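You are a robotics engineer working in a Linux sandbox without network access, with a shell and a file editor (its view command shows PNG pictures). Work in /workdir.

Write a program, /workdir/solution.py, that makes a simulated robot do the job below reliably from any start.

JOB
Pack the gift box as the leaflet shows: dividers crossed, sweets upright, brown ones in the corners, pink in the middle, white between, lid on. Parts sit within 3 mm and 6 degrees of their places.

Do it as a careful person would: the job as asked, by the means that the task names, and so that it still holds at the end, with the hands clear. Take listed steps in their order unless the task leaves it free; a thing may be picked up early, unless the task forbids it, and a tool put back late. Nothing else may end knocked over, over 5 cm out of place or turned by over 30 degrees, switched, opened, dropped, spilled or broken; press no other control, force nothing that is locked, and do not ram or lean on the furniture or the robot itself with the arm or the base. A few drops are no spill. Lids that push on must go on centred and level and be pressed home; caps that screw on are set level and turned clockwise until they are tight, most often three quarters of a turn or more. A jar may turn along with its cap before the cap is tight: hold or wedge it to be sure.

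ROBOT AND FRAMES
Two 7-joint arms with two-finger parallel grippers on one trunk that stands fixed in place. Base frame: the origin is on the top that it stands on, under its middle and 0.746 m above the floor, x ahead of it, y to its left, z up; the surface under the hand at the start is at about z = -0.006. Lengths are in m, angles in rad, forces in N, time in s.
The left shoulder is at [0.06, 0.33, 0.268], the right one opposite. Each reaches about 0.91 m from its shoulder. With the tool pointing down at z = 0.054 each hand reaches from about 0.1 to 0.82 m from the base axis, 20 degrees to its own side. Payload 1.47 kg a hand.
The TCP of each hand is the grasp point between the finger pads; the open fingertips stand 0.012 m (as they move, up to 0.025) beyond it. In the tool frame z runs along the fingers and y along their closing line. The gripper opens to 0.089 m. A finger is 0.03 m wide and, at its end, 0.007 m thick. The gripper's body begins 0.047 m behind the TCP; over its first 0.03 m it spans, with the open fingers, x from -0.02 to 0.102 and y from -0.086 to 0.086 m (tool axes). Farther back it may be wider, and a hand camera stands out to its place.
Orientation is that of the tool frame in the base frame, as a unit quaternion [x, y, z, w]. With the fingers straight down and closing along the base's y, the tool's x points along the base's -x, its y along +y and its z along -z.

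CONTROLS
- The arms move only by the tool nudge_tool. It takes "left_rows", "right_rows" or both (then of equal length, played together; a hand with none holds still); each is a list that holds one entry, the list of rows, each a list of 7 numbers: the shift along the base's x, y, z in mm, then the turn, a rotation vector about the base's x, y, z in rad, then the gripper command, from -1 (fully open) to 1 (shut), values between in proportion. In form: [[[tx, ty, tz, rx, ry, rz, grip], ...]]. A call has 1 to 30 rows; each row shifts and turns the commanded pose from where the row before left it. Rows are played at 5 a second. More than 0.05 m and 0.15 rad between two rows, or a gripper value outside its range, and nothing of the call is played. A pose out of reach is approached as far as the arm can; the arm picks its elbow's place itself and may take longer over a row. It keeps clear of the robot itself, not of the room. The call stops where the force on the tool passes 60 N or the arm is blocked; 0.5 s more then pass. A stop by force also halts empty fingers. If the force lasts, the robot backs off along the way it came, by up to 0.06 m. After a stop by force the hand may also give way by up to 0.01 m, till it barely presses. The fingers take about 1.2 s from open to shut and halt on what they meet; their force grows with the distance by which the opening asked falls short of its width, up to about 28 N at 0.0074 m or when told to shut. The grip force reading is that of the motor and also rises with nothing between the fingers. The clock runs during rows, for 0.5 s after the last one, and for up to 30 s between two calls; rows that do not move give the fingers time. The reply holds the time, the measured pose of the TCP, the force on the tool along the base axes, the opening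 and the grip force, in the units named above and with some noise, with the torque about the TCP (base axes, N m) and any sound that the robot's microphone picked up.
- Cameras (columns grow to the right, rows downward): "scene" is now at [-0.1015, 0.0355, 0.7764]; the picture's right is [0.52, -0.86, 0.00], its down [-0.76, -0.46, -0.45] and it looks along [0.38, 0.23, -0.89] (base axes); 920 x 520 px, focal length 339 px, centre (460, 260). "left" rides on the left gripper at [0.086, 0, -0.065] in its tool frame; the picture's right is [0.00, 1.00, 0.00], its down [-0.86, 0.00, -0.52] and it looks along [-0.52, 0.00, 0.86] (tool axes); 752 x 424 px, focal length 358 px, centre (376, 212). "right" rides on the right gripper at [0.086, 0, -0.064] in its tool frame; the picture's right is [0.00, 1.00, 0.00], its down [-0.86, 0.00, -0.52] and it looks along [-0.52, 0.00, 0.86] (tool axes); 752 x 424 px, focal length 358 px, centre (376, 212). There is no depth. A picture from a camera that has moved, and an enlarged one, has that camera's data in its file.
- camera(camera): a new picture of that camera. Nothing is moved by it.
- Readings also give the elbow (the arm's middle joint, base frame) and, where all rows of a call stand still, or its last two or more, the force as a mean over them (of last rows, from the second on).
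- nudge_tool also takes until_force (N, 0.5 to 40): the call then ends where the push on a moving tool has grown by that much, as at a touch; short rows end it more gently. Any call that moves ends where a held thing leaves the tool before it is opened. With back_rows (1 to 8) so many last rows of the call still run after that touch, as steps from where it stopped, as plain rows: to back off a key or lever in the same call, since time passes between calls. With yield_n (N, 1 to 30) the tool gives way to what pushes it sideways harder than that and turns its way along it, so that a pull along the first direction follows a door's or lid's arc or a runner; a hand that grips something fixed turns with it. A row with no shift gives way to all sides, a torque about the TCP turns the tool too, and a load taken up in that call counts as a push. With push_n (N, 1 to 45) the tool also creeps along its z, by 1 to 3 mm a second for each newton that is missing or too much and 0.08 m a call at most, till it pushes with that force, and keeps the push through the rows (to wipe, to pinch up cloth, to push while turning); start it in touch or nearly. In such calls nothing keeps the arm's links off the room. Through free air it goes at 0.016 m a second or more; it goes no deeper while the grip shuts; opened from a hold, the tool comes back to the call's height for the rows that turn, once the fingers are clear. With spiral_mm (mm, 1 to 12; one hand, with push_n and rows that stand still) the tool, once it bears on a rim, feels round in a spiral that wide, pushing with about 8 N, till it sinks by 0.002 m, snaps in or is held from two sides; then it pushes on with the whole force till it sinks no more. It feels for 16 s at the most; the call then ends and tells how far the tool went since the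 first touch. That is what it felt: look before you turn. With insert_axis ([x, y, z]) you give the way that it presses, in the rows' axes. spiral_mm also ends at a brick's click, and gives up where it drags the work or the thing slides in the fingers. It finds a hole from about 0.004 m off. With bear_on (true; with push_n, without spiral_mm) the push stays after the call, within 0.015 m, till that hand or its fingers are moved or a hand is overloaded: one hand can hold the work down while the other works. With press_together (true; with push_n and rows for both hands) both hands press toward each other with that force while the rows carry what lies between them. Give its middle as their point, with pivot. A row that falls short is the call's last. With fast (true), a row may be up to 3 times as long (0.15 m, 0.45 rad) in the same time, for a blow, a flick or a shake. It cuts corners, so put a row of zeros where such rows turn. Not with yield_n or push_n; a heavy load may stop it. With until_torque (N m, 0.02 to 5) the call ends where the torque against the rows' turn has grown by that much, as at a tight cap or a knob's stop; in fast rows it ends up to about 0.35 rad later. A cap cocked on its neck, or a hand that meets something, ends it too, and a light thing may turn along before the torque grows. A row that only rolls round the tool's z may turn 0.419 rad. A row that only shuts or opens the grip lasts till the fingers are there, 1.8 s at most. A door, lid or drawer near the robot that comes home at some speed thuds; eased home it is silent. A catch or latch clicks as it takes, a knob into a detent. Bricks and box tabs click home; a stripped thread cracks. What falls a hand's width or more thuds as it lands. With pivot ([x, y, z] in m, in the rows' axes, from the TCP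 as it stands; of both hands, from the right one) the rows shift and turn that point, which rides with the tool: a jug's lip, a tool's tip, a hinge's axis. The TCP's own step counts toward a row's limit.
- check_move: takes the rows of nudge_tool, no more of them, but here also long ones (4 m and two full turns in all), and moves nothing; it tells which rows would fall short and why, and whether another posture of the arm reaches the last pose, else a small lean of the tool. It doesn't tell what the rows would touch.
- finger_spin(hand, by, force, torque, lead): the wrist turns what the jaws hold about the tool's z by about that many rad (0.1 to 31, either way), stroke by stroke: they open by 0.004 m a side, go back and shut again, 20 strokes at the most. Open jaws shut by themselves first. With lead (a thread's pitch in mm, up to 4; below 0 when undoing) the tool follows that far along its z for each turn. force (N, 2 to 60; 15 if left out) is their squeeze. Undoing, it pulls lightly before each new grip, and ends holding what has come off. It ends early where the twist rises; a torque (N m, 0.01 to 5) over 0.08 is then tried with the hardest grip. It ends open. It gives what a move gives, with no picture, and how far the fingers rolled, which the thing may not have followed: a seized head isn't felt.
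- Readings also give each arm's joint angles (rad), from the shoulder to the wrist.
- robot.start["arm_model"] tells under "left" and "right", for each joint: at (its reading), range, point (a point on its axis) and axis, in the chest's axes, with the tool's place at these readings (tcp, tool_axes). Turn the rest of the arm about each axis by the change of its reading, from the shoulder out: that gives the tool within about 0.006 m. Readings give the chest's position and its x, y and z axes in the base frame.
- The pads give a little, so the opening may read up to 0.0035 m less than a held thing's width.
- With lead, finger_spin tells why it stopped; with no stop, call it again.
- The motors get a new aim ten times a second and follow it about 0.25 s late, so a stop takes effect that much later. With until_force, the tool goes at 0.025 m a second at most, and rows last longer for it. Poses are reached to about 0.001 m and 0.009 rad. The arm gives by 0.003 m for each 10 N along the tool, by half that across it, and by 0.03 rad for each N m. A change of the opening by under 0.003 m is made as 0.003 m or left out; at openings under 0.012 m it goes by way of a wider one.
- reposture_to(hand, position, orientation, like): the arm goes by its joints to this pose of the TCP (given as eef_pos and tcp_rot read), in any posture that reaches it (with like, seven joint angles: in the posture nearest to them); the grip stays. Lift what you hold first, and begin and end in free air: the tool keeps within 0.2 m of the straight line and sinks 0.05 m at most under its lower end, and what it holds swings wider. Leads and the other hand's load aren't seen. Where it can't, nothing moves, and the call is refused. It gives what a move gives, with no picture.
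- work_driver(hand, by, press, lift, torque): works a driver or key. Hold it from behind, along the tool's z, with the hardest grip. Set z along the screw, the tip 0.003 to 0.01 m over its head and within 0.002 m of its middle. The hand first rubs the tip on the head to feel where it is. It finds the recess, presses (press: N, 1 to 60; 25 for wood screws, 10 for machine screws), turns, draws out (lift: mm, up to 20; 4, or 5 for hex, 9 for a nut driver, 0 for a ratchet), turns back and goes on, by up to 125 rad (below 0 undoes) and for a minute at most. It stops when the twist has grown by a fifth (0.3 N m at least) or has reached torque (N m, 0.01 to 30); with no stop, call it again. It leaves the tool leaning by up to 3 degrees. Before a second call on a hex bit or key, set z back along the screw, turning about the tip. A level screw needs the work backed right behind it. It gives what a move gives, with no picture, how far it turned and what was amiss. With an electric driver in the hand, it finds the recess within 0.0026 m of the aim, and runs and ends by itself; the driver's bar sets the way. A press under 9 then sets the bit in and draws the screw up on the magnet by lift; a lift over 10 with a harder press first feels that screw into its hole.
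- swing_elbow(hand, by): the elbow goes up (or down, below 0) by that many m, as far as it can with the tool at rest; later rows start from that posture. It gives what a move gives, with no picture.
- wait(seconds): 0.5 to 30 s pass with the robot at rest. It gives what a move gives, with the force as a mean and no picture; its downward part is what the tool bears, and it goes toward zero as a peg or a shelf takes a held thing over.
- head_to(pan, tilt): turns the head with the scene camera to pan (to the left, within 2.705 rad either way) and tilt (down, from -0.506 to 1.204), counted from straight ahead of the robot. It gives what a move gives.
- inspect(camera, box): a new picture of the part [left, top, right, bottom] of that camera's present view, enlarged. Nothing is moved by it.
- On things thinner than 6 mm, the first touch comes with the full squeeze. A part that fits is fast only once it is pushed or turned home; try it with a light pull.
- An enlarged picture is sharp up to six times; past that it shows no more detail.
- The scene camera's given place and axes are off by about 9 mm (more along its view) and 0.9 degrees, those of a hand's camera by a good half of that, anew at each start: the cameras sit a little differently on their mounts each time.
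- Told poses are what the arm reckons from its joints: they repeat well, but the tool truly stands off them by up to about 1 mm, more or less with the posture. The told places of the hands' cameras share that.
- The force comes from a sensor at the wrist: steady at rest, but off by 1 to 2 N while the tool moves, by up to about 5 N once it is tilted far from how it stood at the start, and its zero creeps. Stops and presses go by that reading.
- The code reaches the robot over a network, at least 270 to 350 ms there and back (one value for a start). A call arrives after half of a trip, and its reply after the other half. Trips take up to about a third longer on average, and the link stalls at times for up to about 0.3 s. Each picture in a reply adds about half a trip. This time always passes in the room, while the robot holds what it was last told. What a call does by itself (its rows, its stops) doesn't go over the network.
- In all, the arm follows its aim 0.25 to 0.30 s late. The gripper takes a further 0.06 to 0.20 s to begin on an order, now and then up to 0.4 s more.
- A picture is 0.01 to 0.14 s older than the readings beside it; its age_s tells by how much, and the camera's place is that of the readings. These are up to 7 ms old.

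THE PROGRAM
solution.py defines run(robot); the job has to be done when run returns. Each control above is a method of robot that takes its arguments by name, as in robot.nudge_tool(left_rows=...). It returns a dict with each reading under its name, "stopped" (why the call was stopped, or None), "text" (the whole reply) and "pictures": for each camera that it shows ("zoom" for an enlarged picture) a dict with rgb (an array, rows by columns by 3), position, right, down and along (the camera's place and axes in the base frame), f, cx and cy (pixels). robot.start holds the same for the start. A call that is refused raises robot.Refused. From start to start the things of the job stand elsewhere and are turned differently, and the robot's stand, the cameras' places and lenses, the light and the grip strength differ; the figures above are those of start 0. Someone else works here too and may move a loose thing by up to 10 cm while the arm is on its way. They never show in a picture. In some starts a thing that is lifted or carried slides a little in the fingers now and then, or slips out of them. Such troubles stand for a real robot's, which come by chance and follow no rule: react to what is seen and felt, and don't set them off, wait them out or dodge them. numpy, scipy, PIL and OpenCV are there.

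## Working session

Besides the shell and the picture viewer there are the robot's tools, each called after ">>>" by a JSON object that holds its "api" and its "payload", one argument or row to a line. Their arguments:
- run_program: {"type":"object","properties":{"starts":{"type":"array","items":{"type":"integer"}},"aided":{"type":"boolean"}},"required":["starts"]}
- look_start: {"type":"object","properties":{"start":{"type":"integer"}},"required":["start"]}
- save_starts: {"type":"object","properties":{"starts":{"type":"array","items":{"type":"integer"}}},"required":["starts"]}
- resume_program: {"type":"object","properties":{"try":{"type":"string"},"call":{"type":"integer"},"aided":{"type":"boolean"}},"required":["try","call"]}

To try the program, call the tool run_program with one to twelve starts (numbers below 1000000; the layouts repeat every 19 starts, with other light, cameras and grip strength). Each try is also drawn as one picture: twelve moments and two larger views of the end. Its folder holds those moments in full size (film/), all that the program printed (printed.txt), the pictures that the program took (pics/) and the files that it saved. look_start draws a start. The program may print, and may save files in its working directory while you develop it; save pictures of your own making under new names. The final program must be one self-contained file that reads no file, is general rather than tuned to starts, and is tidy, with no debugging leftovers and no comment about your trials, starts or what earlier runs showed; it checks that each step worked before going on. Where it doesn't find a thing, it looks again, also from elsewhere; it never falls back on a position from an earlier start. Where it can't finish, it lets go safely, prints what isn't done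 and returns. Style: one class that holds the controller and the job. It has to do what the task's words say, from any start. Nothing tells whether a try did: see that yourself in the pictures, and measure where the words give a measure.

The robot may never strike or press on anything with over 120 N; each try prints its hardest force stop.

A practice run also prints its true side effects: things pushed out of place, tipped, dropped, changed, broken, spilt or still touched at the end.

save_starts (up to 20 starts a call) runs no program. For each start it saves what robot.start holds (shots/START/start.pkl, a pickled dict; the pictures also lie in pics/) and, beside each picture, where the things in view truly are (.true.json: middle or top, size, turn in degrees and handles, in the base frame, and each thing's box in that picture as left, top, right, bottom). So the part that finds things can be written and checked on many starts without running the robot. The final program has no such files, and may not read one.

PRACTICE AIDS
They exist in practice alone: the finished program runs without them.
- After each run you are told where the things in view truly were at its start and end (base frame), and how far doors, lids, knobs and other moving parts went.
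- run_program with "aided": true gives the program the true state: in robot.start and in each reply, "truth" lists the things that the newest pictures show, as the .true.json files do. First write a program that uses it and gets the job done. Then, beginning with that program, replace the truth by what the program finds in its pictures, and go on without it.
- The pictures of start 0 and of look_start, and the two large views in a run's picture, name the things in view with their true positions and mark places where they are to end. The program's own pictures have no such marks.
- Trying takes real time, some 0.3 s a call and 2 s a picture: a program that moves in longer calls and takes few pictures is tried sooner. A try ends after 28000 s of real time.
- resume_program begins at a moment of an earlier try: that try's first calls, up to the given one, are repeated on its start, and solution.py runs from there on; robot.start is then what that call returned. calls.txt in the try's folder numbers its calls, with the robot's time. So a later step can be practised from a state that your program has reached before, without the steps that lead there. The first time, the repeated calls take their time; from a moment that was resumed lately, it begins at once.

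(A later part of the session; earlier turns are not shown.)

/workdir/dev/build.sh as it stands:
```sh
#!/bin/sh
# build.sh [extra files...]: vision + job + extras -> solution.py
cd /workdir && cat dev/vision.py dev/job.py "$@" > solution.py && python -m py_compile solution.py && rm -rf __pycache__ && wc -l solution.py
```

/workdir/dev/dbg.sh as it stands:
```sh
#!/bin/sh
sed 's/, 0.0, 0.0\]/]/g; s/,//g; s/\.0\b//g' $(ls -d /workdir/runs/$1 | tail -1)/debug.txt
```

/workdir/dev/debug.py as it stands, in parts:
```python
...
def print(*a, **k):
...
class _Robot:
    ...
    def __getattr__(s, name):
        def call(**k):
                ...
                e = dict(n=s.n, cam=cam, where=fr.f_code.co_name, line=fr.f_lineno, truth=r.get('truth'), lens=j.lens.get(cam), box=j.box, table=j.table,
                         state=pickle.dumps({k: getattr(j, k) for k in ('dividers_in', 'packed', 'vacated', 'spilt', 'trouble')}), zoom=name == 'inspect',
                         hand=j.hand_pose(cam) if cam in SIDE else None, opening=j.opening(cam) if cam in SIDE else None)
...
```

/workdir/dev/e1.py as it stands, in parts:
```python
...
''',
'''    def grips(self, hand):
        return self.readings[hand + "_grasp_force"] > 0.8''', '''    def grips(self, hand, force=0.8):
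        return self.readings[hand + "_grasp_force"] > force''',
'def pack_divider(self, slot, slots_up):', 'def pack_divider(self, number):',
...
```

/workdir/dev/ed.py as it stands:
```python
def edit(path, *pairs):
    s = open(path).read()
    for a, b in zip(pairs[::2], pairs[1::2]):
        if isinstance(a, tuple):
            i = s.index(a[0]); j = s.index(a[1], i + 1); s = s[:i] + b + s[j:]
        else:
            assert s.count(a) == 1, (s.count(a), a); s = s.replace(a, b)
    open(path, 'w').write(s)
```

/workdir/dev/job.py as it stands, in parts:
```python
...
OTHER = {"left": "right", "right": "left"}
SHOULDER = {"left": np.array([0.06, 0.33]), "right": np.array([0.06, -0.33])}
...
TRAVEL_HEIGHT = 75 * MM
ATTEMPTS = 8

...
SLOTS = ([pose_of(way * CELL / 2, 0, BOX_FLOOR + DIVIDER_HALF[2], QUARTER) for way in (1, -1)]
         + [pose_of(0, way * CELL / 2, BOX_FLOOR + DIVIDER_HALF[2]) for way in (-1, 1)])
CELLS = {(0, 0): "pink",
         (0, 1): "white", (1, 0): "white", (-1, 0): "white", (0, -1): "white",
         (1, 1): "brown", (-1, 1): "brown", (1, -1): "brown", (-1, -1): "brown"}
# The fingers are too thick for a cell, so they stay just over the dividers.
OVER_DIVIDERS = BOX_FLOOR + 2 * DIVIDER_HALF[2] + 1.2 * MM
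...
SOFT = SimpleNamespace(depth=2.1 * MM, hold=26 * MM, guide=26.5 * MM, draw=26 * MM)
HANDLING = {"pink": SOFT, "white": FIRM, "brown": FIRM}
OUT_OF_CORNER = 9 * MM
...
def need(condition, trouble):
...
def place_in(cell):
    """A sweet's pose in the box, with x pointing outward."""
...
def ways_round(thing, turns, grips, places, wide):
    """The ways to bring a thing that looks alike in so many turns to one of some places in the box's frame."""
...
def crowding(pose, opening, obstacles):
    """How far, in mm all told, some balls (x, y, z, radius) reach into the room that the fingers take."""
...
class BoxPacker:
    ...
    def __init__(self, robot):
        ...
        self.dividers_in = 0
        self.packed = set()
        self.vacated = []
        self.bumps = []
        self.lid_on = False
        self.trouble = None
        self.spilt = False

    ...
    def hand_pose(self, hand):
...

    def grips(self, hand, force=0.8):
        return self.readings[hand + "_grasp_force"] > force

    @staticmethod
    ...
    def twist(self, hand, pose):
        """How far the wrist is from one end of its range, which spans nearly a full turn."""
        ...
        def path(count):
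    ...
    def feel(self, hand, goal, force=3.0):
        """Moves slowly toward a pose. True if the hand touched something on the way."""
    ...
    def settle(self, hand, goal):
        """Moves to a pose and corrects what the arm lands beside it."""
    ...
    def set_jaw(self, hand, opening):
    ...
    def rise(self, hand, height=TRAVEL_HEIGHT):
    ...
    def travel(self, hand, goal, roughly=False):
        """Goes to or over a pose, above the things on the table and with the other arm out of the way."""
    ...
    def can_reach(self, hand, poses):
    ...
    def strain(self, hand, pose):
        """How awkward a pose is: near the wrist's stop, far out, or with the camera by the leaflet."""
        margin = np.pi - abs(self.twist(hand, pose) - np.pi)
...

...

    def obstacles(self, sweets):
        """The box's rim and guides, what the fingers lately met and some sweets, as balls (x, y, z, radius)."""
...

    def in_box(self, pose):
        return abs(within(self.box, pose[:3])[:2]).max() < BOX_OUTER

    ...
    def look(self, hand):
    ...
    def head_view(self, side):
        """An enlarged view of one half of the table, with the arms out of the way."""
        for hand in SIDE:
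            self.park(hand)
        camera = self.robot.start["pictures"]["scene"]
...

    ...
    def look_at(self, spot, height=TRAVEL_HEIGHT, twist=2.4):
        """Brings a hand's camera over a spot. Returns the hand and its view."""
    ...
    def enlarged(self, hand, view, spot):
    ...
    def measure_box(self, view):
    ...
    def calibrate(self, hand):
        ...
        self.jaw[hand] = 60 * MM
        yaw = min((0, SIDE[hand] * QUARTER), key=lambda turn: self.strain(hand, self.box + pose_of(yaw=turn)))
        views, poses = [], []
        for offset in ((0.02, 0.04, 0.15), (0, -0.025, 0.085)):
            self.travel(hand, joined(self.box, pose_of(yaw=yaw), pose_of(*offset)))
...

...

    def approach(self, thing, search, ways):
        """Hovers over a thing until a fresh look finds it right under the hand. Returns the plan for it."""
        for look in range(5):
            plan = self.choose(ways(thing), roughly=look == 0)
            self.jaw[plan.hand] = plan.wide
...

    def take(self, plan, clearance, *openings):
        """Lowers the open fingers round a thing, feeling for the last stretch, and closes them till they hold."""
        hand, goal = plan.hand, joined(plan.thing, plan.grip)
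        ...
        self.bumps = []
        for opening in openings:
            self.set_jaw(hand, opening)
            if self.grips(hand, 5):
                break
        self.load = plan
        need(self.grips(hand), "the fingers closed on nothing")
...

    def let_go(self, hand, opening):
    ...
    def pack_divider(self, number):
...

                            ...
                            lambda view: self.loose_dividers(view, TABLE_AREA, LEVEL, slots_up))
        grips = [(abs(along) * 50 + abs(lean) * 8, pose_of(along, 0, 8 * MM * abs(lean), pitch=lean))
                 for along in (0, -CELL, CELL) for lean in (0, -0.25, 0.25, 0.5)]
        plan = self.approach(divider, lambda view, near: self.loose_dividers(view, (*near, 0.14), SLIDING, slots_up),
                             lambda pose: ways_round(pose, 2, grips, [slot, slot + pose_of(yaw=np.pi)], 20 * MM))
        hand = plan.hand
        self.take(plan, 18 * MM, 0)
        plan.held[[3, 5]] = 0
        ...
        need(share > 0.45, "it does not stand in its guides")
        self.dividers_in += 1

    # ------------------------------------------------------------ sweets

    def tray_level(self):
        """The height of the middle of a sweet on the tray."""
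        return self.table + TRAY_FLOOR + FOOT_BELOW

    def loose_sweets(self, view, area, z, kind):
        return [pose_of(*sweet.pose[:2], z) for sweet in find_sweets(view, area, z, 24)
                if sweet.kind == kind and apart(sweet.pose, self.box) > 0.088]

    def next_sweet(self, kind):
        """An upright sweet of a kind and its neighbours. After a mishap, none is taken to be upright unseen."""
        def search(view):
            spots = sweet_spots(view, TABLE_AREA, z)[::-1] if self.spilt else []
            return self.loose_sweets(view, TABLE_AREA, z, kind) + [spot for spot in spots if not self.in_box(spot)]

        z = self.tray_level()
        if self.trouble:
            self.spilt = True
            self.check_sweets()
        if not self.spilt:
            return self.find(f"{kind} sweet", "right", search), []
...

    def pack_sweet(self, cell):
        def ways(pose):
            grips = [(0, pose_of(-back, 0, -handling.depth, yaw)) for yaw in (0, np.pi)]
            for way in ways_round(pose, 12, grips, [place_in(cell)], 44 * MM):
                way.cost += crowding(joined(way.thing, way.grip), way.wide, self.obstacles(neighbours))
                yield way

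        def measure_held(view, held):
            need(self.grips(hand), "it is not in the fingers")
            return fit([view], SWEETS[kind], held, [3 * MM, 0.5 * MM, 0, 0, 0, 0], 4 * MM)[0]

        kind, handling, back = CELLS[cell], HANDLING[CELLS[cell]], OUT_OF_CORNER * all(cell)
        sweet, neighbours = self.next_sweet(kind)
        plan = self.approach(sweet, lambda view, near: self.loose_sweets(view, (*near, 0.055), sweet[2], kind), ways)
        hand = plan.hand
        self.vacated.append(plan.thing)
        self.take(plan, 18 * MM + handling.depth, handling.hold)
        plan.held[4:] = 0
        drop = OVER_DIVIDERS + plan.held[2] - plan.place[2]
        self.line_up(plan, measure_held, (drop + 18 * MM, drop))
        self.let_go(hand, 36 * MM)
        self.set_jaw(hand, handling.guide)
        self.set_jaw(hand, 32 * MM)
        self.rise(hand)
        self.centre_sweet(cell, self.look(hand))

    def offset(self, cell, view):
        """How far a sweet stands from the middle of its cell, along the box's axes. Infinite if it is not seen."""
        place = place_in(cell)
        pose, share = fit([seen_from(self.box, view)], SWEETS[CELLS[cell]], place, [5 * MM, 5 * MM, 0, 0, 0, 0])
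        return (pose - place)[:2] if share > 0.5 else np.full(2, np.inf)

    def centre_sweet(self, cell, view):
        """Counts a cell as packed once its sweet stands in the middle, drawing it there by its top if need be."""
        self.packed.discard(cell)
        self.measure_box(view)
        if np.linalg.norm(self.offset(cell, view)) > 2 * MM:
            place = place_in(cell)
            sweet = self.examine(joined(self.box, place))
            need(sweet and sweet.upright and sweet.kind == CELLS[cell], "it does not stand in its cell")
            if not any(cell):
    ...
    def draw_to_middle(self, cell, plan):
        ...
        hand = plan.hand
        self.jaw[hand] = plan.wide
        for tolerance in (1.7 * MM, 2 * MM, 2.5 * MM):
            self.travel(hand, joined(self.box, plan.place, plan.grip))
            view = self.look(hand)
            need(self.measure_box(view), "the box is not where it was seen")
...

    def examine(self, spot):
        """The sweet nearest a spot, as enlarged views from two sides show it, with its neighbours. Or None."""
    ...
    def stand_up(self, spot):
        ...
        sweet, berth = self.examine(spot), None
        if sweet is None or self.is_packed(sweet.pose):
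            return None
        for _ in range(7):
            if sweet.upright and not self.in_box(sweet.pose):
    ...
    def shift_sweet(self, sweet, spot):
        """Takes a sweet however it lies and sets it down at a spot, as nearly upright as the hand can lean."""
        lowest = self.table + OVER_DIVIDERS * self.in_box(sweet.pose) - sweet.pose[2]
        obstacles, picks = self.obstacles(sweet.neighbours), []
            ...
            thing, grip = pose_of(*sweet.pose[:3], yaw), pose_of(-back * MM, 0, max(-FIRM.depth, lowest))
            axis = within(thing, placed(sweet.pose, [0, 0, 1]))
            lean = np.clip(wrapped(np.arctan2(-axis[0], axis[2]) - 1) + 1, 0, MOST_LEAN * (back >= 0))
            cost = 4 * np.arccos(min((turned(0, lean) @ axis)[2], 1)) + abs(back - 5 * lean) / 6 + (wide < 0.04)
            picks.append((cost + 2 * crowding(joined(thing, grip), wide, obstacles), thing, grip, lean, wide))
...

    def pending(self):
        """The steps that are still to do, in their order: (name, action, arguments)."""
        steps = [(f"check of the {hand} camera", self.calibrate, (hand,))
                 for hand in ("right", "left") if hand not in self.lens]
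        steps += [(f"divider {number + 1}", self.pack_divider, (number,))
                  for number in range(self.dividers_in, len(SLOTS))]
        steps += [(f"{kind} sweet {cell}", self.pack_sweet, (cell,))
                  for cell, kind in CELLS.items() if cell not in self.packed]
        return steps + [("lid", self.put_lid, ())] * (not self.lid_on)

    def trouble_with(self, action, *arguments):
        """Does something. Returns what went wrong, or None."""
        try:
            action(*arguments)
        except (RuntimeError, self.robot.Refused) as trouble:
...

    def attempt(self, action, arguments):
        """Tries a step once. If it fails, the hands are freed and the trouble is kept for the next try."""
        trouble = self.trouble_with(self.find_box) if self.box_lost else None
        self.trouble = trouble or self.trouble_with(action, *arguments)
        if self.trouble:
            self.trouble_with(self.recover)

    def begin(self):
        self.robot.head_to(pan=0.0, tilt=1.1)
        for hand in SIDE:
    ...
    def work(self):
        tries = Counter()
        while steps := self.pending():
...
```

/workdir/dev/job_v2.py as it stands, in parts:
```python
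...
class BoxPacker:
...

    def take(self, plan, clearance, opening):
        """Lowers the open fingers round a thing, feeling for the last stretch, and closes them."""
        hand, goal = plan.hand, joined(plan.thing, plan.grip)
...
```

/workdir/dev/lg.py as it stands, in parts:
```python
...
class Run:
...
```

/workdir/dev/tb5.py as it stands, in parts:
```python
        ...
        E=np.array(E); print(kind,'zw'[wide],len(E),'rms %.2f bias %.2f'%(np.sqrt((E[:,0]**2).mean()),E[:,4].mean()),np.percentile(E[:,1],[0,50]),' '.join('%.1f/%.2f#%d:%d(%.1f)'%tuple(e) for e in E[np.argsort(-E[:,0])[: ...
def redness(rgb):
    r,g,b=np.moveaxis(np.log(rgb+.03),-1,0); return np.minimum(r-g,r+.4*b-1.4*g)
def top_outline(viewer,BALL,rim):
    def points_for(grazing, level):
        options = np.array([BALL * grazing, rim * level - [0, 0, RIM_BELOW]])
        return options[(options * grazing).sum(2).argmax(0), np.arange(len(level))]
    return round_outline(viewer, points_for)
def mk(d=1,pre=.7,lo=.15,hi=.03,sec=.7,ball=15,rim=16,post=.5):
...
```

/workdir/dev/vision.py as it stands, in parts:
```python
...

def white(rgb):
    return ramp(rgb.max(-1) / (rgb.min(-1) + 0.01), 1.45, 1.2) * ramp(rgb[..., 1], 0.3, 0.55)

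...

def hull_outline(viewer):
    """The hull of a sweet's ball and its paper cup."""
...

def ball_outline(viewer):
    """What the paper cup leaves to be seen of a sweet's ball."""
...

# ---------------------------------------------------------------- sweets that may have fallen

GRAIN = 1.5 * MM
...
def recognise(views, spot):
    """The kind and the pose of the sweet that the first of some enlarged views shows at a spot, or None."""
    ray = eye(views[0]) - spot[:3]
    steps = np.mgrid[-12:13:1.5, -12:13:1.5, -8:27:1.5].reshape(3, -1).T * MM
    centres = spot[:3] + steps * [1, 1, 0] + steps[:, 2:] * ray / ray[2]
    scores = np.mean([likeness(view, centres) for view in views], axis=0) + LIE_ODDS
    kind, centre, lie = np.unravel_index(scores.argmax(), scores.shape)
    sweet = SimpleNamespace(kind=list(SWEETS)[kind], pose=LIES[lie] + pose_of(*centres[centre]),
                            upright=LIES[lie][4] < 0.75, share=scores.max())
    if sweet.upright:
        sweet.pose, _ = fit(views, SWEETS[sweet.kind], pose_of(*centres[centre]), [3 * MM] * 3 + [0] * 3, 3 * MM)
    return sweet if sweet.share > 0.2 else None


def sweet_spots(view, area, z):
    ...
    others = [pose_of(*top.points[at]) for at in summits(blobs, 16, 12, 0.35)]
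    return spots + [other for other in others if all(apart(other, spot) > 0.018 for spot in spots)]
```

```bash
cd /workdir && grep -h "jaw 0.0 ->" runs/061_*/debug.txt | sort | uniq -c | sort -k4 | awk '{printf "%s ", $5}'; echo; dev/dbg.sh 061_start2 | sed -n 1,140p | cut -c1-190
```

```text
2.2/24.4 2.2/24.5 2.2/24.6 2.3/24.0 2.3/24.1 2.3/24.2 2.3/24.3 2.3/24.4 2.3/24.5 2.3/24.6 2.3/24.7 2.3/24.9 2.4/17.5 2.4/17.8 2.4/18.0 2.4/21.3 2.4/21.8 2.4/21.9 2.4/24.0 2.4/24.1 2.4/24.2 2.4/24.3 2.4/24.5 2.4/24.6 2.4/24.7 2.4/24.8 2.4/25.1 2.5/23.8 2.5/24.4 2.5/24.5 2.5/24.6 2.5/24.8 
   look 0 call 8 scene sightings
>> calibrate ['right'] call 8 t 18.1
   look 1 call 11 right calibrate
   look 2 call 13 right calibrate
   look 3 call 17 right calibrate
    lens [6.2 1.1 5.2 0.2 -0 -0.2] -0.0021 [273.8 124.4 -4.9 4.2] True
   TRUTH divi@[0.271 0.328 0.012] t180!; divi@[0.315 0.338 0.012] t180!
>> calibrate ['left'] call 17 t 42
   look 4 call 22 left calibrate
   look 5 call 24 left calibrate
   look 6 call 28 left calibrate
    lens [2.7 4.8 7.2 0.3 -0.5 -0.1] -0.0015 [274.1 124.4 -4.5 4.1] True
   TRUTH divi@[0.271 0.328 0.012] t180!; divi@[0.315 0.338 0.012] t180!
>> pack_divider [0] call 28 t 75
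   look 7 call 31 scene sightings
  plan right [243.5 310.4 12.5 281.9] [0 0 0 0] [24 0 15 270]
   look 8 call 35 right approach
  plan right [227.2 318.2 12.5 282.5] [0 0 0 0] [24 0 15 270]
   look 9 call 38 right approach
>> take [0] call 38 t 107.5
    settle [-0.3 0.3 -0.1 -0.2 0.1 -0.2] jaw 20/0
    jaw 0 -> 2.2/24.5
>> line_up [] call 44 t 121.2
   look 10 call 47 right line_up
    fit measure_held DIV [-0.7 0.2 0.3 0.4 0.3 0] d [-0.1 0.2 0 0.4 0.4 0] 0.7
    fit measure_box BOX [273.3 124.3 -5 4.3] d [-0.8 -0 -0.4 0.2] 0.88
    settle [-0.1 -0.4 0.3 -0.1 -0 -0.2] jaw 2.2/24.7
   look 11 call 50 right line_up
    fit measure_held DIV [-0.8 0.1 0.3 0.5 0.2 0] d [0 -0.1 0 0.1 -0.1 0] 0.7
    fit measure_box BOX [273.5 124.3 -5 4.3] d [0.1 0 -0.5 -0.1] 0.87
    settle [-0.2 0.2 -0 -0.4 -0.1 -0.1] jaw 2.2/24.6
>> lower_in ['right'] call 52 t 134.6
   touch call 53 [0.2 0.7 5.3] [0.1 -0.3 0.8] [0.11 -0.02 -0.02]
    jaw 14 -> 14.1/0
   look 12 call 56 right pack_divider
    fit measure_box BOX [273.2 125.1 -5 3.8] d [-0.2 0.8 -0.4 -0.4] 0.76
    fit pack_divider DIV [24 1.3 19.7 269.6 3.2 0] d [0 1.3 4.7 -0.4 3.2 0] 0.89
   TRUTH divi 0.3 z4; divi@[0.271 0.328 0.012] t180!; divi@[0.315 0.338 0.012] t180!
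>> pack_divider [1] call 56 t 144.3
   look 13 call 60 scene sightings
   look 14 call 62 left sightings
   check ['right_rows'] right hand would fall short: row 15 16 17 (row 15: the arm would meet the robot's body; short by 0.006 m and 0 rad; another po
   check ['right_rows'] right hand would fall short: row 15 16 17 (row 15: the arm would meet the robot's body; short by 0.006 m and 0 rad; another po
   check ['right_rows'] right hand would fall short: row 15 16 17 (row 15: the arm would meet the robot's body; short by 0.003 m and 0 rad; another po
   check ['right_rows'] right hand would fall short: row 15 16 17 (row 15: the arm would meet the robot's body; short by 0.003 m and 0 rad; another po
   check ['right_rows'] right hand would fall short: row 16 (row 16: the arm would meet the robot's body; short by 0.013 m and 0 rad; another posture of
   check ['right_rows'] right hand would fall short: row 15 16 17 (row 15: the arm would meet the robot's body; short by 0.031 m and 0.017 rad; another 
  plan right [182.1 310.4 12.5 282.3] [48 0 0 0] [-24 0 15 270]
   look 15 call 75 right approach
   check ['right_rows'] right hand would fall short: row 1 2 3 (row 1: the arm would meet the robot's body; short by 0.003 m and 0 rad; another postur
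   check ['right_rows'] right hand would fall short: row 1 2 3 (row 1: the arm would meet the robot's body; short by 0.003 m and 0 rad; another postur
   check ['right_rows'] right hand would fall short: row 7 8 (row 7: the arm would meet the robot's body; short by 0.054 m and 0.035 rad; another posture
   check ['right_rows'] right hand would fall short: row 7 8 (row 7: the arm would meet the robot's body; short by 0.054 m and 0.035 rad; another posture
  plan right [182.9 308.7 12.5 282.6] [0 0 2 0 14.3 0] [-24 0 15 270]
   look 16 call 82 right approach
>> take [0] call 82 t 199.9
    settle [-0.6 -0.8 -0.6 0.5 -0.1 -0] jaw 20/0
   touch call 89 [-0.6 0.2 11.6] [0.3 -0.2 0.3] [0.03 0.05 0]
RESULT trouble pack_divider [1] call 89 the fingers met something
>> recover [] call 89 t 215.8
   TRUTH divi 0.3 z4; divi@[0.271 0.328 0.012] t180!; divi@[0.315 0.338 0.012] t180!
>> pack_divider [1] call 90 t 217.9
   look 17 call 96 left sightings
   check ['right_rows'] right hand would fall short: row 16 (row 16: the arm would meet the robot's body; short by 0.019 m and 0 rad; another posture of
   check ['right_rows'] right hand would fall short: row 16 (row 16: the arm would meet the robot's body; short by 0.019 m and 0 rad; another posture of
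   check ['right_rows'] right hand would fall short: row 16 (row 16: the arm would meet the robot's body; short by 0.019 m and 0 rad; another posture of
   check ['right_rows'] right hand would fall short: row 16 (row 16: the arm would meet the robot's body; short by 0.019 m and 0 rad; another posture of
  plan right [187.7 308.8 12.5 282.4] [0 0 2 0 14.3 0] [-24 0 15 270]
   look 18 call 107 right approach
   check ['right_rows'] right hand would fall short: row 2 3 (row 2: the arm would meet the robot's body; short by 0.056 m and 0.017 rad; another posture
   check ['right_rows'] right hand would fall short: row 2 3 (row 2: the arm would meet the robot's body; short by 0.056 m and 0.017 rad; another posture
   check ['right_rows'] right hand would fall short: row 1 2 3 4 5 6 7 8 9 (row 1: the arm would meet the robot's body; short by 0.002 m and 0.227
   check ['right_rows'] right hand would fall short: row 1 2 3 4 5 6 7 8 9 10 (row 1: the arm would meet the robot's body; short by 0.002 m and 0
  plan right [183.2 308.3 12.5 282.6] [0 0 2 0 14.3 0] [-24 0 15 270]
   look 19 call 114 right approach
>> take [0] call 114 t 270.1
    settle [0.2 -0.4 0.2 -0.3 0.2 0.1] jaw 20/0.1
   touch call 121 [0.3 -0.1 11.5] [0.1 -0.1 0.1] [0.03 0.02 -0.01]
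RESULT trouble pack_divider [1] call 121 the fingers met something
>> recover [] call 121 t 286.1
   TRUTH divi 0.3 z4; divi@[0.271 0.328 0.012] t180!; divi@[0.315 0.338 0.012] t180!
>> pack_divider [1] call 122 t 288.2
   look 20 call 129 left sightings
   look 21 call 134 right sightings
   look 22 call 136 right sightings
   look 23 call 138 right sightings
   look 24 call 142 scene sightings
   look 25 call 143 scene sightings
   look 26 call 145 left sightings
   check ['right_rows'] right hand would fall short: row 15 16 17 (row 15: the arm would meet the robot's body; short by 0.023 m and 0.017 rad; another 
   check ['right_rows'] right hand would fall short: row 15 16 17 18 19 20 21 22 23 24 25 (row 15: the arm would meet the robot's body; short by
   check ['right_rows'] right hand would fall short: row 15 16 17 (row 15: the arm would meet the robot's body; short by 0.02 m and 0.052 rad; another p
   check ['right_rows'] right hand would fall short: row 15 16 17 18 (row 15: the arm would meet the robot's body; short by 0.02 m and 0.052 rad; anoth
   check ['right_rows'] right hand would fall short: row 15 16 17 (row 15: the arm would meet the robot's body; short by 0.015 m and 0.017 rad; another 
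   check ['right_rows'] right hand would fall short: row 15 16 17 18 (row 15: the arm would meet the robot's body; short by 0.044 m and 0.017 rad; anot
  plan right [182.3 309.9 12.5 282.4] [48 0 0 0] [-24 0 15 270]
   look 27 call 157 right approach
   check ['right_rows'] right hand would fall short: row 1 2 3 (row 1: the arm would meet the robot's body; short by 0.005 m and 0 rad; another postur
   check ['right_rows'] right hand would fall short: row 1 2 3 (row 1: the arm would meet the robot's body; short by 0.005 m and 0 rad; another postur
   check ['right_rows'] right hand would fall short: row 7 8 (row 7: the arm would meet the robot's body; short by 0.06 m and 0.035 rad; another posture 
   check ['right_rows'] right hand would fall short: row 7 8 (row 7: the arm would meet the robot's body; short by 0.06 m and 0.035 rad; another posture 
   check ['right_rows'] right hand would fall short: row 2 (row 2: the arm would meet the robot's body; short by 0.011 m and 0 rad; another posture of t
   check ['right_rows'] right hand would fall short: row 1 2 3 (row 1: the arm would meet the robot's body; short by 0.021 m and 0.105 rad; another post
  plan right [182.9 308.8 12.5 282.6] [48 0 0 0] [-24 0 15 270]
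   look 28 call 166 right approach
>> take [0] call 166 t 409.8
    settle [0.2 0.1 0.1 0.4 0.1 0.1] jaw 19.6/0.1
    jaw 0 -> 2.2/24.6
>> line_up [] call 170 t 420.4
   look 29 call 173 right line_up
    fit measure_held DIV [-47.5 -0.3 -0.3 0.3 -0.2 0] d [0.2 -0.3 0 0.3] 0.45
    fit measure_box BOX [273.1 125.2 -4.9 3.8] d [-0.1 0 -0.3 -0.1] 0.88
    settle [-0.3 -0.1 0.4 0.4 -0.1 0] jaw 2.2/24.5
   look 30 call 178 right line_up
    fit measure_held DIV [-47.3 -0.4 -0.3 0.3 -0.4 0] d [0.1 -0.1 0 -0.1 -0.2 0] 0.32
    fit measure_box BOX [273.3 124.9 -4.7 3.8] d [0.2 -0.3 -0.2 -0] 0.86
    settle [-0.1 0.2 -0.4 0.3 0.3 -0.1] jaw 2.2/24.9
>> lower_in ['right'] call 183 t 440.8
   touch call 184 [-0 -0.6 5.3] [0.1 -0.5 0.6] [0.05 0 -0.02]
    jaw 14 -> 14.1/0.1
   look 31 call 187 right pack_divider
    fit measure_box BOX [273.8 125.4 -5 3.9] d [0.5 0.5 -0.4 0.1] 0.9
    fit pack_divider DIV [-24 2.7 19.7 269.5 0.2 0] d [0 2.7 4.7 -0.5 0.2 0] 0.89
   TRUTH divi 1.1 z4; divi 0.7 z4; divi@[0.271 0.328 0.012] t180!; divi@[0.315 0.338 0.012] t180!
>> pack_divider [2] call 187 t 450.3
   look 32 call 191 scene sightings
  plan left [333.6 329.7 12.5 282] [0 0 0 0] [0 -24 15 0]
   look 33 call 194 left approach
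  plan left [308.6 368.8 12.5 282.4] [0 0 0 0] [0 -24 15 0]
   look 34 call 197 left approach
  plan left [315.6 337.7 12.5 282.4] [0 0 0 0] [0 -24 15 0]
   look 35 call 200 left approach
>> take [0] call 200 t 479.4
    settle [0.3 -0.4 0 0 0.2 0.1] jaw 20/0.1
    jaw 0 -> 2.2/24.5
>> line_up [] call 207 t 494.7
   look 36 call 211 left line_up
    fit measure_held DIV [-0.5 -0.1 -0 0.1 0.4 0] d [-0 -0.1 0 0.1 0.6 0] 0.72
    fit measure_box BOX [274.6 125.2 -4.3 3.7] d [0.8 -0.2 0.2 -0.2] 0.78
    settle [0.2 -0.5 0.2 0.4 0.3 0.2] jaw 2.2/24.7
```

```bash
cd /workdir && cat dev/p0.py dev/p1.py; cat dev/x3.py; cat dev/to3.py; grep -h TRUTH runs/063_*/debug.txt | grep pink | cut -c1-150
```

```text
def _to_pink(j):
    h = 'right'
    j.begin(); j.find_box()
    for _ in range(3):
        if j.trouble_with(j.calibrate, h) is None: break
        if j.box_lost: j.find_box()
    j.lens['left'] = np.zeros(7); st = j.strain; j.strain = lambda hand, p: st(hand, p) + 9 * (hand == 'left')
    for _ in range(3):
        try:
            sweet, _ = j.next_sweet('pink')
            plan = j.approach(sweet, lambda view, near: j.loose_sweets(view, (*near, 0.055), sweet[2], 'pink'),
                      lambda pose: ways_round(pose, 12, [(0, pose_of())], [place_in((0, 0))], 44 * MM)); break
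        except RuntimeError: pass
    j.settle(h, raised(plan.thing, .02)); print('AT', j.robot.n, plan.thing.tolist(), j.table)
    return plan
def _rd(j, h='right'): return '%.1f/%.1f%s' % (j.opening(h) * 1000, j.readings[h + '_grasp_force'], '!' if j.readings['stopped'] else '')
def _carry(j, p, out, h='right'):
    a = j.aim[h].copy()
    for dz in (.015, .05): j.drive(h, raised(a, dz), .004 if dz < .02 else .012); out.append(_rd(j))
    j.drive(h, a + pose_of(0, .1, .05), .035); j.robot.wait(seconds=15); j.drive(h, raised(a, .05), .035); out.append(_rd(j))
    j.drive(h, raised(a, .003), .008); out.append(_rd(j))
def _finish(j, h='right'):
    j.set_jaw(h, .04); j.rise(h); j.enlarged(h, j.look(h), raised(j.aim[h], -.055))
    print('SIZE', [(t['size'], t['tilt']) for t in _LOG[-2]['truth'] or [] if t['name'][:4] == 'stra'])
    j.park(h); j.robot.head_to(pan=2.7, tilt=-.5)
def _main(j):
    h = 'right'; plan = _to_pink(j); p = plan.thing; out = []
    j.settle(h, raised(p, .005 - FOOT_BELOW))
    j.set_jaw(h, .025); out.append(_rd(j))
    _carry(j, p, out); print('RESULT', *out); _finish(j)
def _main(j):
    s = _resume(j)
    if not s['state']:
        j.dividers_in = 4; j.trouble = 'x'; j.vacated = [pose_of(*c[:2], j.tray_level()) for c in s['V']]
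    j.work()
from to import *
A=[]
for r,i,e,f,B,b,t in items(sys.argv[1:]):
    if e['where']!='pack_sweet': continue
    tb=pose_of(*b['centre'][:2],0,B[3]); o=(within(tb,t['centre'])[:2] if f[0]=='brown' else f[2][:2])-f[1][:2]
    o=(turned(B[3]-e['hand'][3])@np.r_[o,0])[:2]*1000
    H=[g for k in (i-2,i-1) for g in r.log[k].get('fits',[]) if g[0] in SWEETS]
    d=(H[-1][2]-H[0][1])[:2]*1000; A.append((list(SWEETS).index(f[0]),int(r.d[14:]),*o,*d))
A=np.array(A)
for k in range(3):
    a=A[A[:,0]==k]; print(list(SWEETS)[k],len(a),'land',a[:,2:4].mean(0),a[:,2:4].std(0),'held',a[:,4:].mean(0),a[:,4:].std(0),'without',(a[:,2:4]+a[:,4:]).mean(0),(a[:,2:4]+a[:,4:]).std(0))
print([(int(a[1]),round(float(a[4]),1),round(float(a[2]),1)) for a in A if abs(a[4])>1.3])
```

```bash
cd /workdir && python - <<'E'
import sys; sys.path.insert(0,'dev')
from ed import edit
edit('dev/vision.py',
'''def white(rgb):
''','''def redness(rgb):
    red, green, blue = np.moveaxis(np.log(rgb + 0.03), -1, 0)
    return np.minimum(red - green, red + 0.4 * blue - 1.4 * green)


def white(rgb):
''',
'''# ---------------------------------------------------------------- sweets that may have fallen
''','''def slid_to_brown(view, pose):
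    """A brown sweet's pose, slid level until the brown ends at its outline, and how plainly it does."""
    viewer = eye(view) - pose[:3]
    points, _, outward = np.moveaxis(hull_outline(viewer), 1, 0)
    image = redness(cv2.GaussianBlur(view.rgb, (0, 0), 0.7))
    usual = np.median(sample(image, project(view, pose[:3] + np.multiply.outer((0.3, 0.5, 0.7), points))))
    blur = 0.5 * MM * view.focal / np.linalg.norm(viewer)
    image = cv2.GaussianBlur(ramp(image, usual - 0.15, usual - 0.03), (0, 0), blur)
    unhidden = unit(outward[:, :2]) @ unit(viewer[:2]) < 0.7
    shifts = np.mgrid[-9:9.1:0.25, -9:9.1:0.25, :1].reshape(3, -1).T * MM
    inside, outside = (sample(image, project(view, pose[:3] + shifts[:, None] + (points + by * outward)[unhidden]))
                       for by in (-0.7 * MM, 1.3 * MM))
    scores = (inside - outside).mean(1)
    return pose + pose_of(*shifts[scores.argmax()]), scores.max()


# ---------------------------------------------------------------- sweets that may have fallen
''')
E
cat > dev/tb6.py <<'E'
from tb5 import *
ev(mk(ball=15.1),'brown',(0,)); ev(slid_to_brown,'brown',(0,))
E
head -20 dev/tr.py; dev/build.sh; python dev/tb6.py
```

```text
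from lg import *
from multiprocessing import Pool
cv2.setNumThreads(0)
S=pickle.load(open('dev/set.pkl','rb')); R={}
def views(s):
    r=R.setdefault(s['run'],None) or Run(s['run']); R[s['run']]=r; i=s['i']
    return [balanced_like(r.view(i+k),r.view(i+k+1)) for k in (0,2)]
def one(n):
    s=S[n]; return recognise(views(s),s['spot'])
if __name__=='__main__':
    O=Pool(4).map(one,range(len(S))); E=[];bad=0
    for n,(s,o) in enumerate(zip(S,O)):
        if s['kind'] is None:
            if o: print(n,s['run'][2:],s['i'],'FALSE',o.kind,round(o.share,2))
            continue
        t=o and np.degrees(o.pose[4]); e=o and (o.pose[:3]-s['c'])*1000
        if o is None or o.kind!=s['kind'] or abs(t-s['tilt'])>20 or np.hypot(*e[:2])>2.5 or abs(e[2]-1.2)>3:
            bad+=1; print(n,s['run'][2:],s['i'],'box'*int(s['inbox']),s['kind'],s['tilt'],'>',o and '%s %d %s %.2f'%(o.kind,t,e.round(),o.share))
        else: E.append(np.r_[e,o.share])
    E=np.array(E); print(bad,'bad of',len(S),E.mean(0),E.std(0),np.sort(E[:,3])[:5])
1434 solution.py
brown z 72 rms 0.75 bias -0.07 [0.29 0.61] 1.5/0.54#174:0(0.1) 1.4/0.59#106:0(1.3) 1.4/0.68#78:0(-0.4) 1.3/0.69#18:0(1.0)
brown z 72 rms 1.28 bias -0.45 [0.28 0.55] 7.0/0.28#123:1(6.3) 1.7/0.53#174:0(-0.4) 1.7/0.41#178:0(-1.5) 1.6/0.63#78:0(-0.9)
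```

```bash
cd /workdir && python - <<'E'
import sys; sys.path.insert(0,'dev')
from ed import edit
edit('dev/vision.py',
('def hull_outline','def ball_outline'),'''def hull_outline(viewer, ball=BALL, rings=((CUP_RIM, RIM_BELOW), (CUP_FOOT, FOOT_BELOW))):
    """The hull of a sweet's ball and the rings of its paper cup."""
    def points_for(grazing, level):
        options = np.array([ball * grazing] + [radius * level - [0, 0, below] for radius, below in rings])
        return options[(options * grazing).sum(2).argmax(0), np.arange(len(level))]
    return round_outline(viewer, points_for)


''',
'np.moveaxis(hull_outline(viewer), 1, 0)','np.moveaxis(hull_outline(viewer, BALL + 0.5 * MM, [(CUP_RIM, RIM_BELOW)]), 1, 0)',
'(-0.7 * MM, 1.3 * MM)','(-MM, MM)')
E
dev/build.sh; python dev/tb6.py
```

```text
1433 solution.py
brown z 72 rms 0.75 bias -0.07 [0.29 0.61] 1.5/0.54#174:0(0.1) 1.4/0.59#106:0(1.3) 1.4/0.68#78:0(-0.4) 1.3/0.69#18:0(1.0)
brown z 72 rms 0.75 bias -0.07 [0.29 0.61] 1.5/0.54#174:0(0.1) 1.4/0.59#106:0(1.3) 1.4/0.68#78:0(-0.4) 1.3/0.69#18:0(1.0)
```

```bash
cd /workdir && python - <<'E'
import sys; sys.path.insert(0,'dev')
from ed import edit
edit('dev/vision.py',
('''    ray = eye(views[0]) - spot[:3]
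    steps = np.mgrid[-12''','''    sweet = SimpleNamespace(kind=list(SWEETS)[kind]'''),
'''    steps = np.mgrid[-12:13:1.5, -12:13:1.5, -8:27:1.5].reshape(3, -1).T * MM
    for _ in range(2):
        ray = eye(views[0]) - spot[:3]
        centres = spot[:3] + steps * [1, 1, 0] + steps[:, 2:] * ray / ray[2]
        scores = np.mean([likeness(view, centres) for view in views], axis=0) + LIE_ODDS
        kind, centre, lie = np.unravel_index(scores.argmax(), scores.shape)
        if abs(steps[centre, :2]).max() < 10 * MM:
            break
        spot = spot + pose_of(*steps[centre, :2])
''',
'apart(other, spot) > 0.018 for','apart(other, spot) > 0.025 for')
edit('dev/job.py',
'ATTEMPTS = 8','ATTEMPTS = 10',
('# The fingers are too thick','HANDLING = '),
'''DIVIDERS_TOP = BOX_FLOOR + 2 * DIVIDER_HALF[2]
# The fingers are too thick for a cell, so they stay just over the dividers.
OVER_DIVIDERS = DIVIDERS_TOP + 1.5 * MM
# How far below its middle an upright sweet and a fallen one are held.
CUP_DEPTH, BALL_DEPTH = 11.5 * MM, 5.5 * MM
# The openings that hold a sweet, guide it and draw it by its top, and how far off its place it may be left.
FIRM = SimpleNamespace(hold=27 * MM, guide=24.5 * MM, draw=22 * MM, slack=1.6 * MM)
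SOFT = SimpleNamespace(hold=25.2 * MM, guide=28.5 * MM, draw=26 * MM, slack=2 * MM)
''',
'''        self.packed = set()
''','''        self.height_error = {}
        self.packed = set()
        self.in_doubt = None
''',
'''        self.trouble = None
''','',
'''    def grips(self, hand, force=0.8):
        return self.readings[hand + "_grasp_force"] > force
''','''    def grips(self, hand):
        return self.readings[hand + "_grasp_force"] > 0.8 and self.opening(hand) > 1 * MM
''',
('''        """How awkward a pose is''','''    def obstacles'''),
'''        """How awkward a pose is: near the wrist's stop or an arm's foot, far out, or facing the robot."""
        margin = np.pi - abs(self.twist(hand, pose) - np.pi)
        distance = apart(placed(pose, [0, 0, 0.15]), SHOULDER[hand])
        if margin < 0.25 or not 0.15 < distance < 0.72:
            return np.inf
        return (ramp(margin, 0.7, 0.25) + distance + 2 * ramp(distance, 0.21, 0.15)
                + 8 * ramp(apart(pose, SHOULDER[OTHER[hand]]), 0.14, 0.09)
                + 0.2 * abs(wrapped(pose[3])) + 2 * ramp(abs(wrapped(pose[3])), 1.9, 2.8))

    def choose(self, ways, neighbours=(), roughly=False):
        """The easiest way that is in reach, with the hand for it."""
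        obstacles, options = self.obstacles(neighbours), []
        for hand, way in product(SIDE, ways):
            poses = [joined(way.thing, way.grip), joined(self.box, way.place, way.grip)]
            cost = way.cost + sum(self.strain(hand, pose) for pose in poses)
            cost += 0.2 * abs(wrapped(poses[0][3] - poses[1][3])) + crowding(poses[0], way.wide, obstacles)
            cost += 0.3 if hand in self.parked else 0.1 * (abs(wrapped(poses[0][3] - self.aim[hand][3])) > 0.2)
            if cost < np.inf:
                options.append((cost, poses, SimpleNamespace(hand=hand, **vars(way))))
        need(options, "it is out of reach")
        best = min(options, key=lambda option: option[0])[2]
        options.sort(key=lambda option: option[0] + 3 * (option[2].hand != best.hand))
        plan = next((plan for _, poses, plan in options[:80] if self.can_reach(plan.hand, poses)), None)
        need(plan or roughly, "it is out of reach")
        return plan or best

''',
'''        yaw = min((0, SIDE[hand] * QUARTER), key=lambda turn: self.strain(hand, self.box + pose_of(yaw=turn)))
        views, poses = [], []
''','''        yaw, views, poses = self.square_to_box(hand), [], []
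''',
'''    def in_box(self, pose):
''','''    def square_to_box(self, hand):
        """The easiest yaw, in the box's frame, in which a hand stands square to the box."""
        return min((0, SIDE[hand] * QUARTER), key=lambda turn: self.strain(hand, self.box + pose_of(yaw=turn)))

    def in_box(self, pose):
''',
'def approach(self, thing, search, ways):','def approach(self, thing, search, ways, neighbours=()):',
'self.choose(ways(thing), roughly=look == 0)','self.choose(ways(thing), neighbours, roughly=look == 0)',
'''    def take(self, plan, clearance, *openings):
        """Lowers the open fingers round a thing, feeling for the last stretch, and closes them till they hold."""''',
'''    def take(self, plan, clearance, opening):
        """Lowers the open fingers round a thing, feeling for the last stretch, closes them and lifts it."""''',
'''        for opening in openings:
            self.set_jaw(hand, opening)
            if self.grips(hand, 5):
                break
''','''        self.set_jaw(hand, opening)
''',
'''        grips = [(abs(along) * 50 + abs(lean) * 8, pose_of(along, 0, 8 * MM * abs(lean), pitch=lean))
''','''        grips = [(abs(along) * 50 + abs(lean) * 8,
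                  pose_of(along, 0, (8 * abs(lean) if along else 20 * abs(lean) - 7) * MM, pitch=lean))
''',
'self.take(plan, 18 * MM, 0)','self.take(plan, 18 * MM - plan.grip[2], 0)',
'''        self.dividers_in += 1
''','''        self.dividers_in += 1

    def press_dividers(self, hand):
        """Presses on the dividers with both fingertips, to feel that they are down and how high they stand."""
        top = pose_of(z=DIVIDERS_TOP - 1 * MM, yaw=self.square_to_box(hand))
        self.jaw[hand] = 41 * MM
        self.travel(hand, joined(self.box, top))
        need(self.measure_box(self.look(hand)), "the box is not where it was seen")
        goal = joined(self.box, top)
        self.travel(hand, goal)
        self.settle(hand, raised(goal, 18 * MM))
        self.feel(hand, raised(goal, -6 * MM))
        error = self.hand_pose(hand)[2] - goal[2]
        need(abs(error) < 3.5 * MM, "they do not stand as high as they should")
        self.height_error[hand] = error
''',
('''        if self.trouble:
            self.spilt = True''','''        if not self.spilt:'''),'',
('    def pack_sweet','    def examine'),
'''    def pack_sweet(self, cell):
        def measure_held(view, held):
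            need(self.grips(hand), "it is not in the fingers")
            pose, share = fit([view], SWEETS[kind], held, [3 * MM, 0.5 * MM, 0, 0, 0, 0], 4 * MM)
            return pose if share > 0.5 and apart(pose, held) > 3 * MM else held

        kind, handling = CELLS[cell], HANDLING[CELLS[cell]]
        grips = [(0, pose_of(-OUT_OF_CORNER * all(cell), 0, -CUP_DEPTH, yaw)) for yaw in (0, np.pi)]
        sweet, neighbours = self.next_sweet(kind)
        plan = self.approach(sweet, lambda view, near: self.loose_sweets(view, (*near, 0.055), sweet[2], kind),
                             lambda pose: ways_round(pose, 12, grips, [place_in(cell)], 44 * MM), neighbours)
        hand, self.in_doubt = plan.hand, cell
        self.vacated.append(plan.thing)
        self.take(plan, 18 * MM + CUP_DEPTH, handling.hold)
        plan.held[4:] = 0
        drop = OVER_DIVIDERS + self.height_error[hand] + plan.held[2] - plan.place[2]
        self.line_up(plan, measure_held, (drop + 20 * MM, drop))
        for opening in (36 * MM, handling.guide, 32 * MM):
            self.let_go(hand, opening)
        self.rise(hand)
        view = self.look(hand)
        self.measure_box(view)
        self.centre_sweet(cell, self.offset(cell, hand, view))
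        self.in_doubt = None

    def offset(self, cell, hand, view):
        """How far a sweet stands from the middle of its cell, along the box's axes. Infinite if it is not seen."""
        place = place_in(cell)
        if CELLS[cell] == "brown":
            close = self.enlarged(hand, view, joined(self.box, place))
            pose, plainness = slid_to_brown(seen_from(self.box, close), place)
            seen = plainness > 0.2
        else:
            pose, share = fit([seen_from(self.box, view)], SWEETS[CELLS[cell]], place, [5 * MM, 5 * MM, 0, 0, 0, 0])
            seen = share > 0.5
        return (pose - place)[:2] if seen else np.full(2, np.inf)

    def centre_sweet(self, cell, offset):
        """Counts a cell as packed once its sweet stands in the middle, drawing it there by its top if need be."""
        slack = 2.2 * MM if cell in self.packed else HANDLING[CELLS[cell]].slack
        self.packed.discard(cell)
        if np.linalg.norm(offset) > slack:
            place, self.in_doubt = place_in(cell), cell
            sweet = self.examine(joined(self.box, place))
            need(sweet and sweet.upright and sweet.kind == CELLS[cell], "it does not stand in its cell")
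            if not any(cell):
                place[3] = np.arctan2(*within(self.box, sweet.pose[:3])[1::-1]) + QUARTER
            back = (OUT_OF_CORNER + 1.5 * MM) * all(cell)
            grips = [(0, pose_of(-back, 0, OVER_DIVIDERS - place[2], yaw)) for yaw in (0, np.pi)]
            self.draw_to_middle(cell, self.choose(ways_round(joined(self.box, place), 1, grips, [place], 37 * MM)))
        self.packed.add(cell)

    def draw_to_middle(self, cell, plan):
        """The closing fingers centre a sweet one way, and the hand draws it the other way."""
        hand, handling, aside = plan.hand, HANDLING[CELLS[cell]], 0.0
        grip = raised(plan.grip, self.height_error[hand])
        self.jaw[hand] = plan.wide
        for draws in range(4):
            self.travel(hand, joined(self.box, plan.place, grip))
            view = self.look(hand)
            need(self.measure_box(view), "the box is not where it was seen")
            offset = self.offset(cell, hand, view)
            need(np.isfinite(offset).all(), "it does not stand in its cell")
            if np.linalg.norm(offset) < handling.slack + 0.25 * MM * (draws - 1):
                return
            outward, across, _ = np.r_[offset, 0] @ turned(plan.place[3])
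            aside -= 0.7 * across * (draws > 0)
            start, end = (joined(self.box, plan.place, pose_of(min(way * outward, 0), aside), grip) for way in (1, -1))
            self.settle(hand, raised(start, 16 * MM))
            need(not self.feel(hand, start), "the fingers met something")
            self.set_jaw(hand, handling.draw)
            self.settle(hand, raised(end, 1 * MM))
            self.set_jaw(hand, plan.wide)
        raise RuntimeError("it does not stay in the middle of its cell")

    # ------------------------------------------------------------ sweets that have fallen

    def cell_at(self, spot):
        return next((cell for cell in CELLS if apart(spot, joined(self.box, place_in(cell))) < 14 * MM), None)

    def check_sweets(self):
        """Takes out of the box what has fallen into it, and centres the sweets that were pushed aside."""
        _, view = self.look_at(self.box, 0.12)
        need(self.measure_box(view), "the box is not where it was seen")
        spots = [joined(self.box, place_in(self.in_doubt))] if self.in_doubt else []
        for spot in sweet_spots(view, (*self.box[:2], 0.12), self.tray_level()) + spots:
            if self.in_box(spot) and self.cell_at(spot) not in self.packed:
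                self.stand_up(spot)
        hand, view = self.look_at(self.box, 0.12)
        need(self.measure_box(view), "the box is not where it was seen")
        for cell, offset in [(cell, self.offset(cell, hand, view)) for cell in sorted(self.packed)]:
            self.centre_sweet(cell, offset)
        self.in_doubt = None

''',
'''        if sweet is None or self.is_packed(sweet.pose):
            return None
''','''        cell = sweet and self.cell_at(sweet.pose)
        if cell and sweet.upright and sweet.kind == CELLS[cell]:
            self.packed.add(cell)
        if sweet is None or cell in self.packed:
            return None
''',
('''        lowest = self.table + OVER_DIVIDERS''','''            axis = within(thing'''),
'''        height = max(-BALL_DEPTH, self.table + OVER_DIVIDERS * self.in_box(sweet.pose) - sweet.pose[2])
        width = 2 * np.sqrt(BALL ** 2 - np.clip(height, 0, 9 * MM) ** 2)
        obstacles, picks = self.obstacles(sweet.neighbours), []
        for turn, back, wide in product(range(24), (-11, -5, 0, 5, 11), (width + 15 * MM, width + 8 * MM)):
            thing = pose_of(*sweet.pose[:3], self.box[3] + turn * np.pi / 12)
            grip = pose_of(-back * MM, 0, height)
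''',
'''abs(back - 5 * lean) / 6 + (wide < 0.04)''','''abs(back - 5 * lean) / 6 - 140 * wide''',
'''        self.jaw[hand] = plan.wide
        self.travel(hand, joined(plan.thing, plan.grip))
        self.take(plan, 26 * MM, *np.array([27, 24, 21, 18]) * MM)
''','''        plan.thing = raised(plan.thing, self.height_error[hand])
        self.jaw[hand] = plan.wide
        self.travel(hand, joined(plan.thing, plan.grip))
        self.take(plan, 26 * MM, width - 4 * MM)
''',
('    def pending','    def trouble_with'),
'''    def pending(self):
        """The steps that are still to do, in their order: (name, action, arguments)."""
        steps = [(f"check of the {hand} camera", self.calibrate, (hand,))
                 for hand in ("right", "left") if hand not in self.lens]
        steps += [(f"divider {number + 1}", self.pack_divider, (number,))
                  for number in range(self.dividers_in, len(SLOTS))]
        steps += [(f"check of the dividers by the {hand} hand", self.press_dividers, (hand,))
                  for hand in SIDE if hand not in self.height_error]
        steps += [("check of the sweets", self.check_sweets, ())] * bool(self.in_doubt)
        steps += [(f"{kind} sweet {cell}", self.pack_sweet, (cell,))
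                  for cell, kind in CELLS.items() if cell not in self.packed]
        return steps + [("lid", self.put_lid, ())] * (not self.lid_on)

''',
('    def attempt','    def begin'),
'''    def attempt(self, action, arguments):
        """Tries a step once, and frees the hands if it fails. Returns what went wrong, or None."""
        trouble = self.trouble_with(self.find_box) if self.box_lost else None
        trouble = trouble or self.trouble_with(action, *arguments)
        if trouble:
            self.trouble_with(self.recover)
        return trouble

''',
('        tries = Counter()','        for hand in SIDE:\n            self.trouble_with(self.park'),
'''        failures = Counter()
        while steps := self.pending():
            name, action, arguments = steps[0]
            if trouble := self.attempt(action, arguments):
                failures[name] += 1
                self.spilt |= bool(self.in_doubt) or (action == self.pack_sweet and failures[name] > 1)
            if failures[name] == ATTEMPTS:
                print(f"Not done: {name} ({trouble})", *(later[0] for later in steps[1:]), sep=", ")
                break
''')
E
dev/build.sh dev/debug.py && python -c "import solution"
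```

```text
1576 solution.py
```

```bash
cd /workdir && sed -i "s/'spilt', 'trouble')/'spilt', 'in_doubt', 'height_error')/" dev/debug.py && cat dev/mkres.py && dev/build.sh dev/debug.py
```

```text
# mkres.py RUN[:CALL]... -> dev/res.py holding the job's state at these moments (for resume_program)
from lg import *
S={}
for a in sys.argv[1:]:
    pat,_,call=a.partition(':')
    for r in runs(pat):
        calls=[l.split() for l in open(r.d+'/calls.txt') if l[0].isdigit()]
        n=int(call) if call else max(int(c[0]) for c in calls if c[3]=='nudge_tool')
        L=[e for e in r.log if e['n']<=n+1]; lens={e['cam']:e['lens'].tolist() for e in L if e['lens'] is not None}
        st=[e['state'] for e in L if 'state' in e]
        T=list({tuple(np.round(t['centre'],2)):t['centre'] for e in r.log if e['where']=='survey' for t in e['truth'] or [] if t['name'].endswith('sweet')}.values())
        H=[e for e in r.log if e['cam']=='scene' and e['where']=='_main']
        V=[t['centre'] for t in H[0]['truth'] if t['name'].endswith('sweet') and t['centre'] not in T] if H else []
        S[float([c for c in calls if int(c[0])==n][0][1])]=dict(lens=lens,box=L[-1]['box'].tolist(),table=float(L[-1]['table']),T=T,V=V,state=st[-1] if st else None)
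        print(r.d,n)
open('dev/res.py','w').write('''
_STATES = %r
def _resume(j):
    s = _STATES[min(_STATES, key=lambda t: abs(t - j.readings['time_s']))]
    j.lens = {k: np.array(v) for k, v in s['lens'].items()}; j.box = np.array(s['box']); j.table = s['table']; j.box_lost = False
    for h in SIDE: j.jaw[h] = j.opening(h); j.aim[h] = j.unwound(h, j.hand_pose(h))
    j.robot.start['pictures'] = j.robot.r.camera(camera='scene')['pictures']
    if s['state']: vars(j).update(pickle.loads(s['state']))
    return s
''' % S)
1576 solution.py
```

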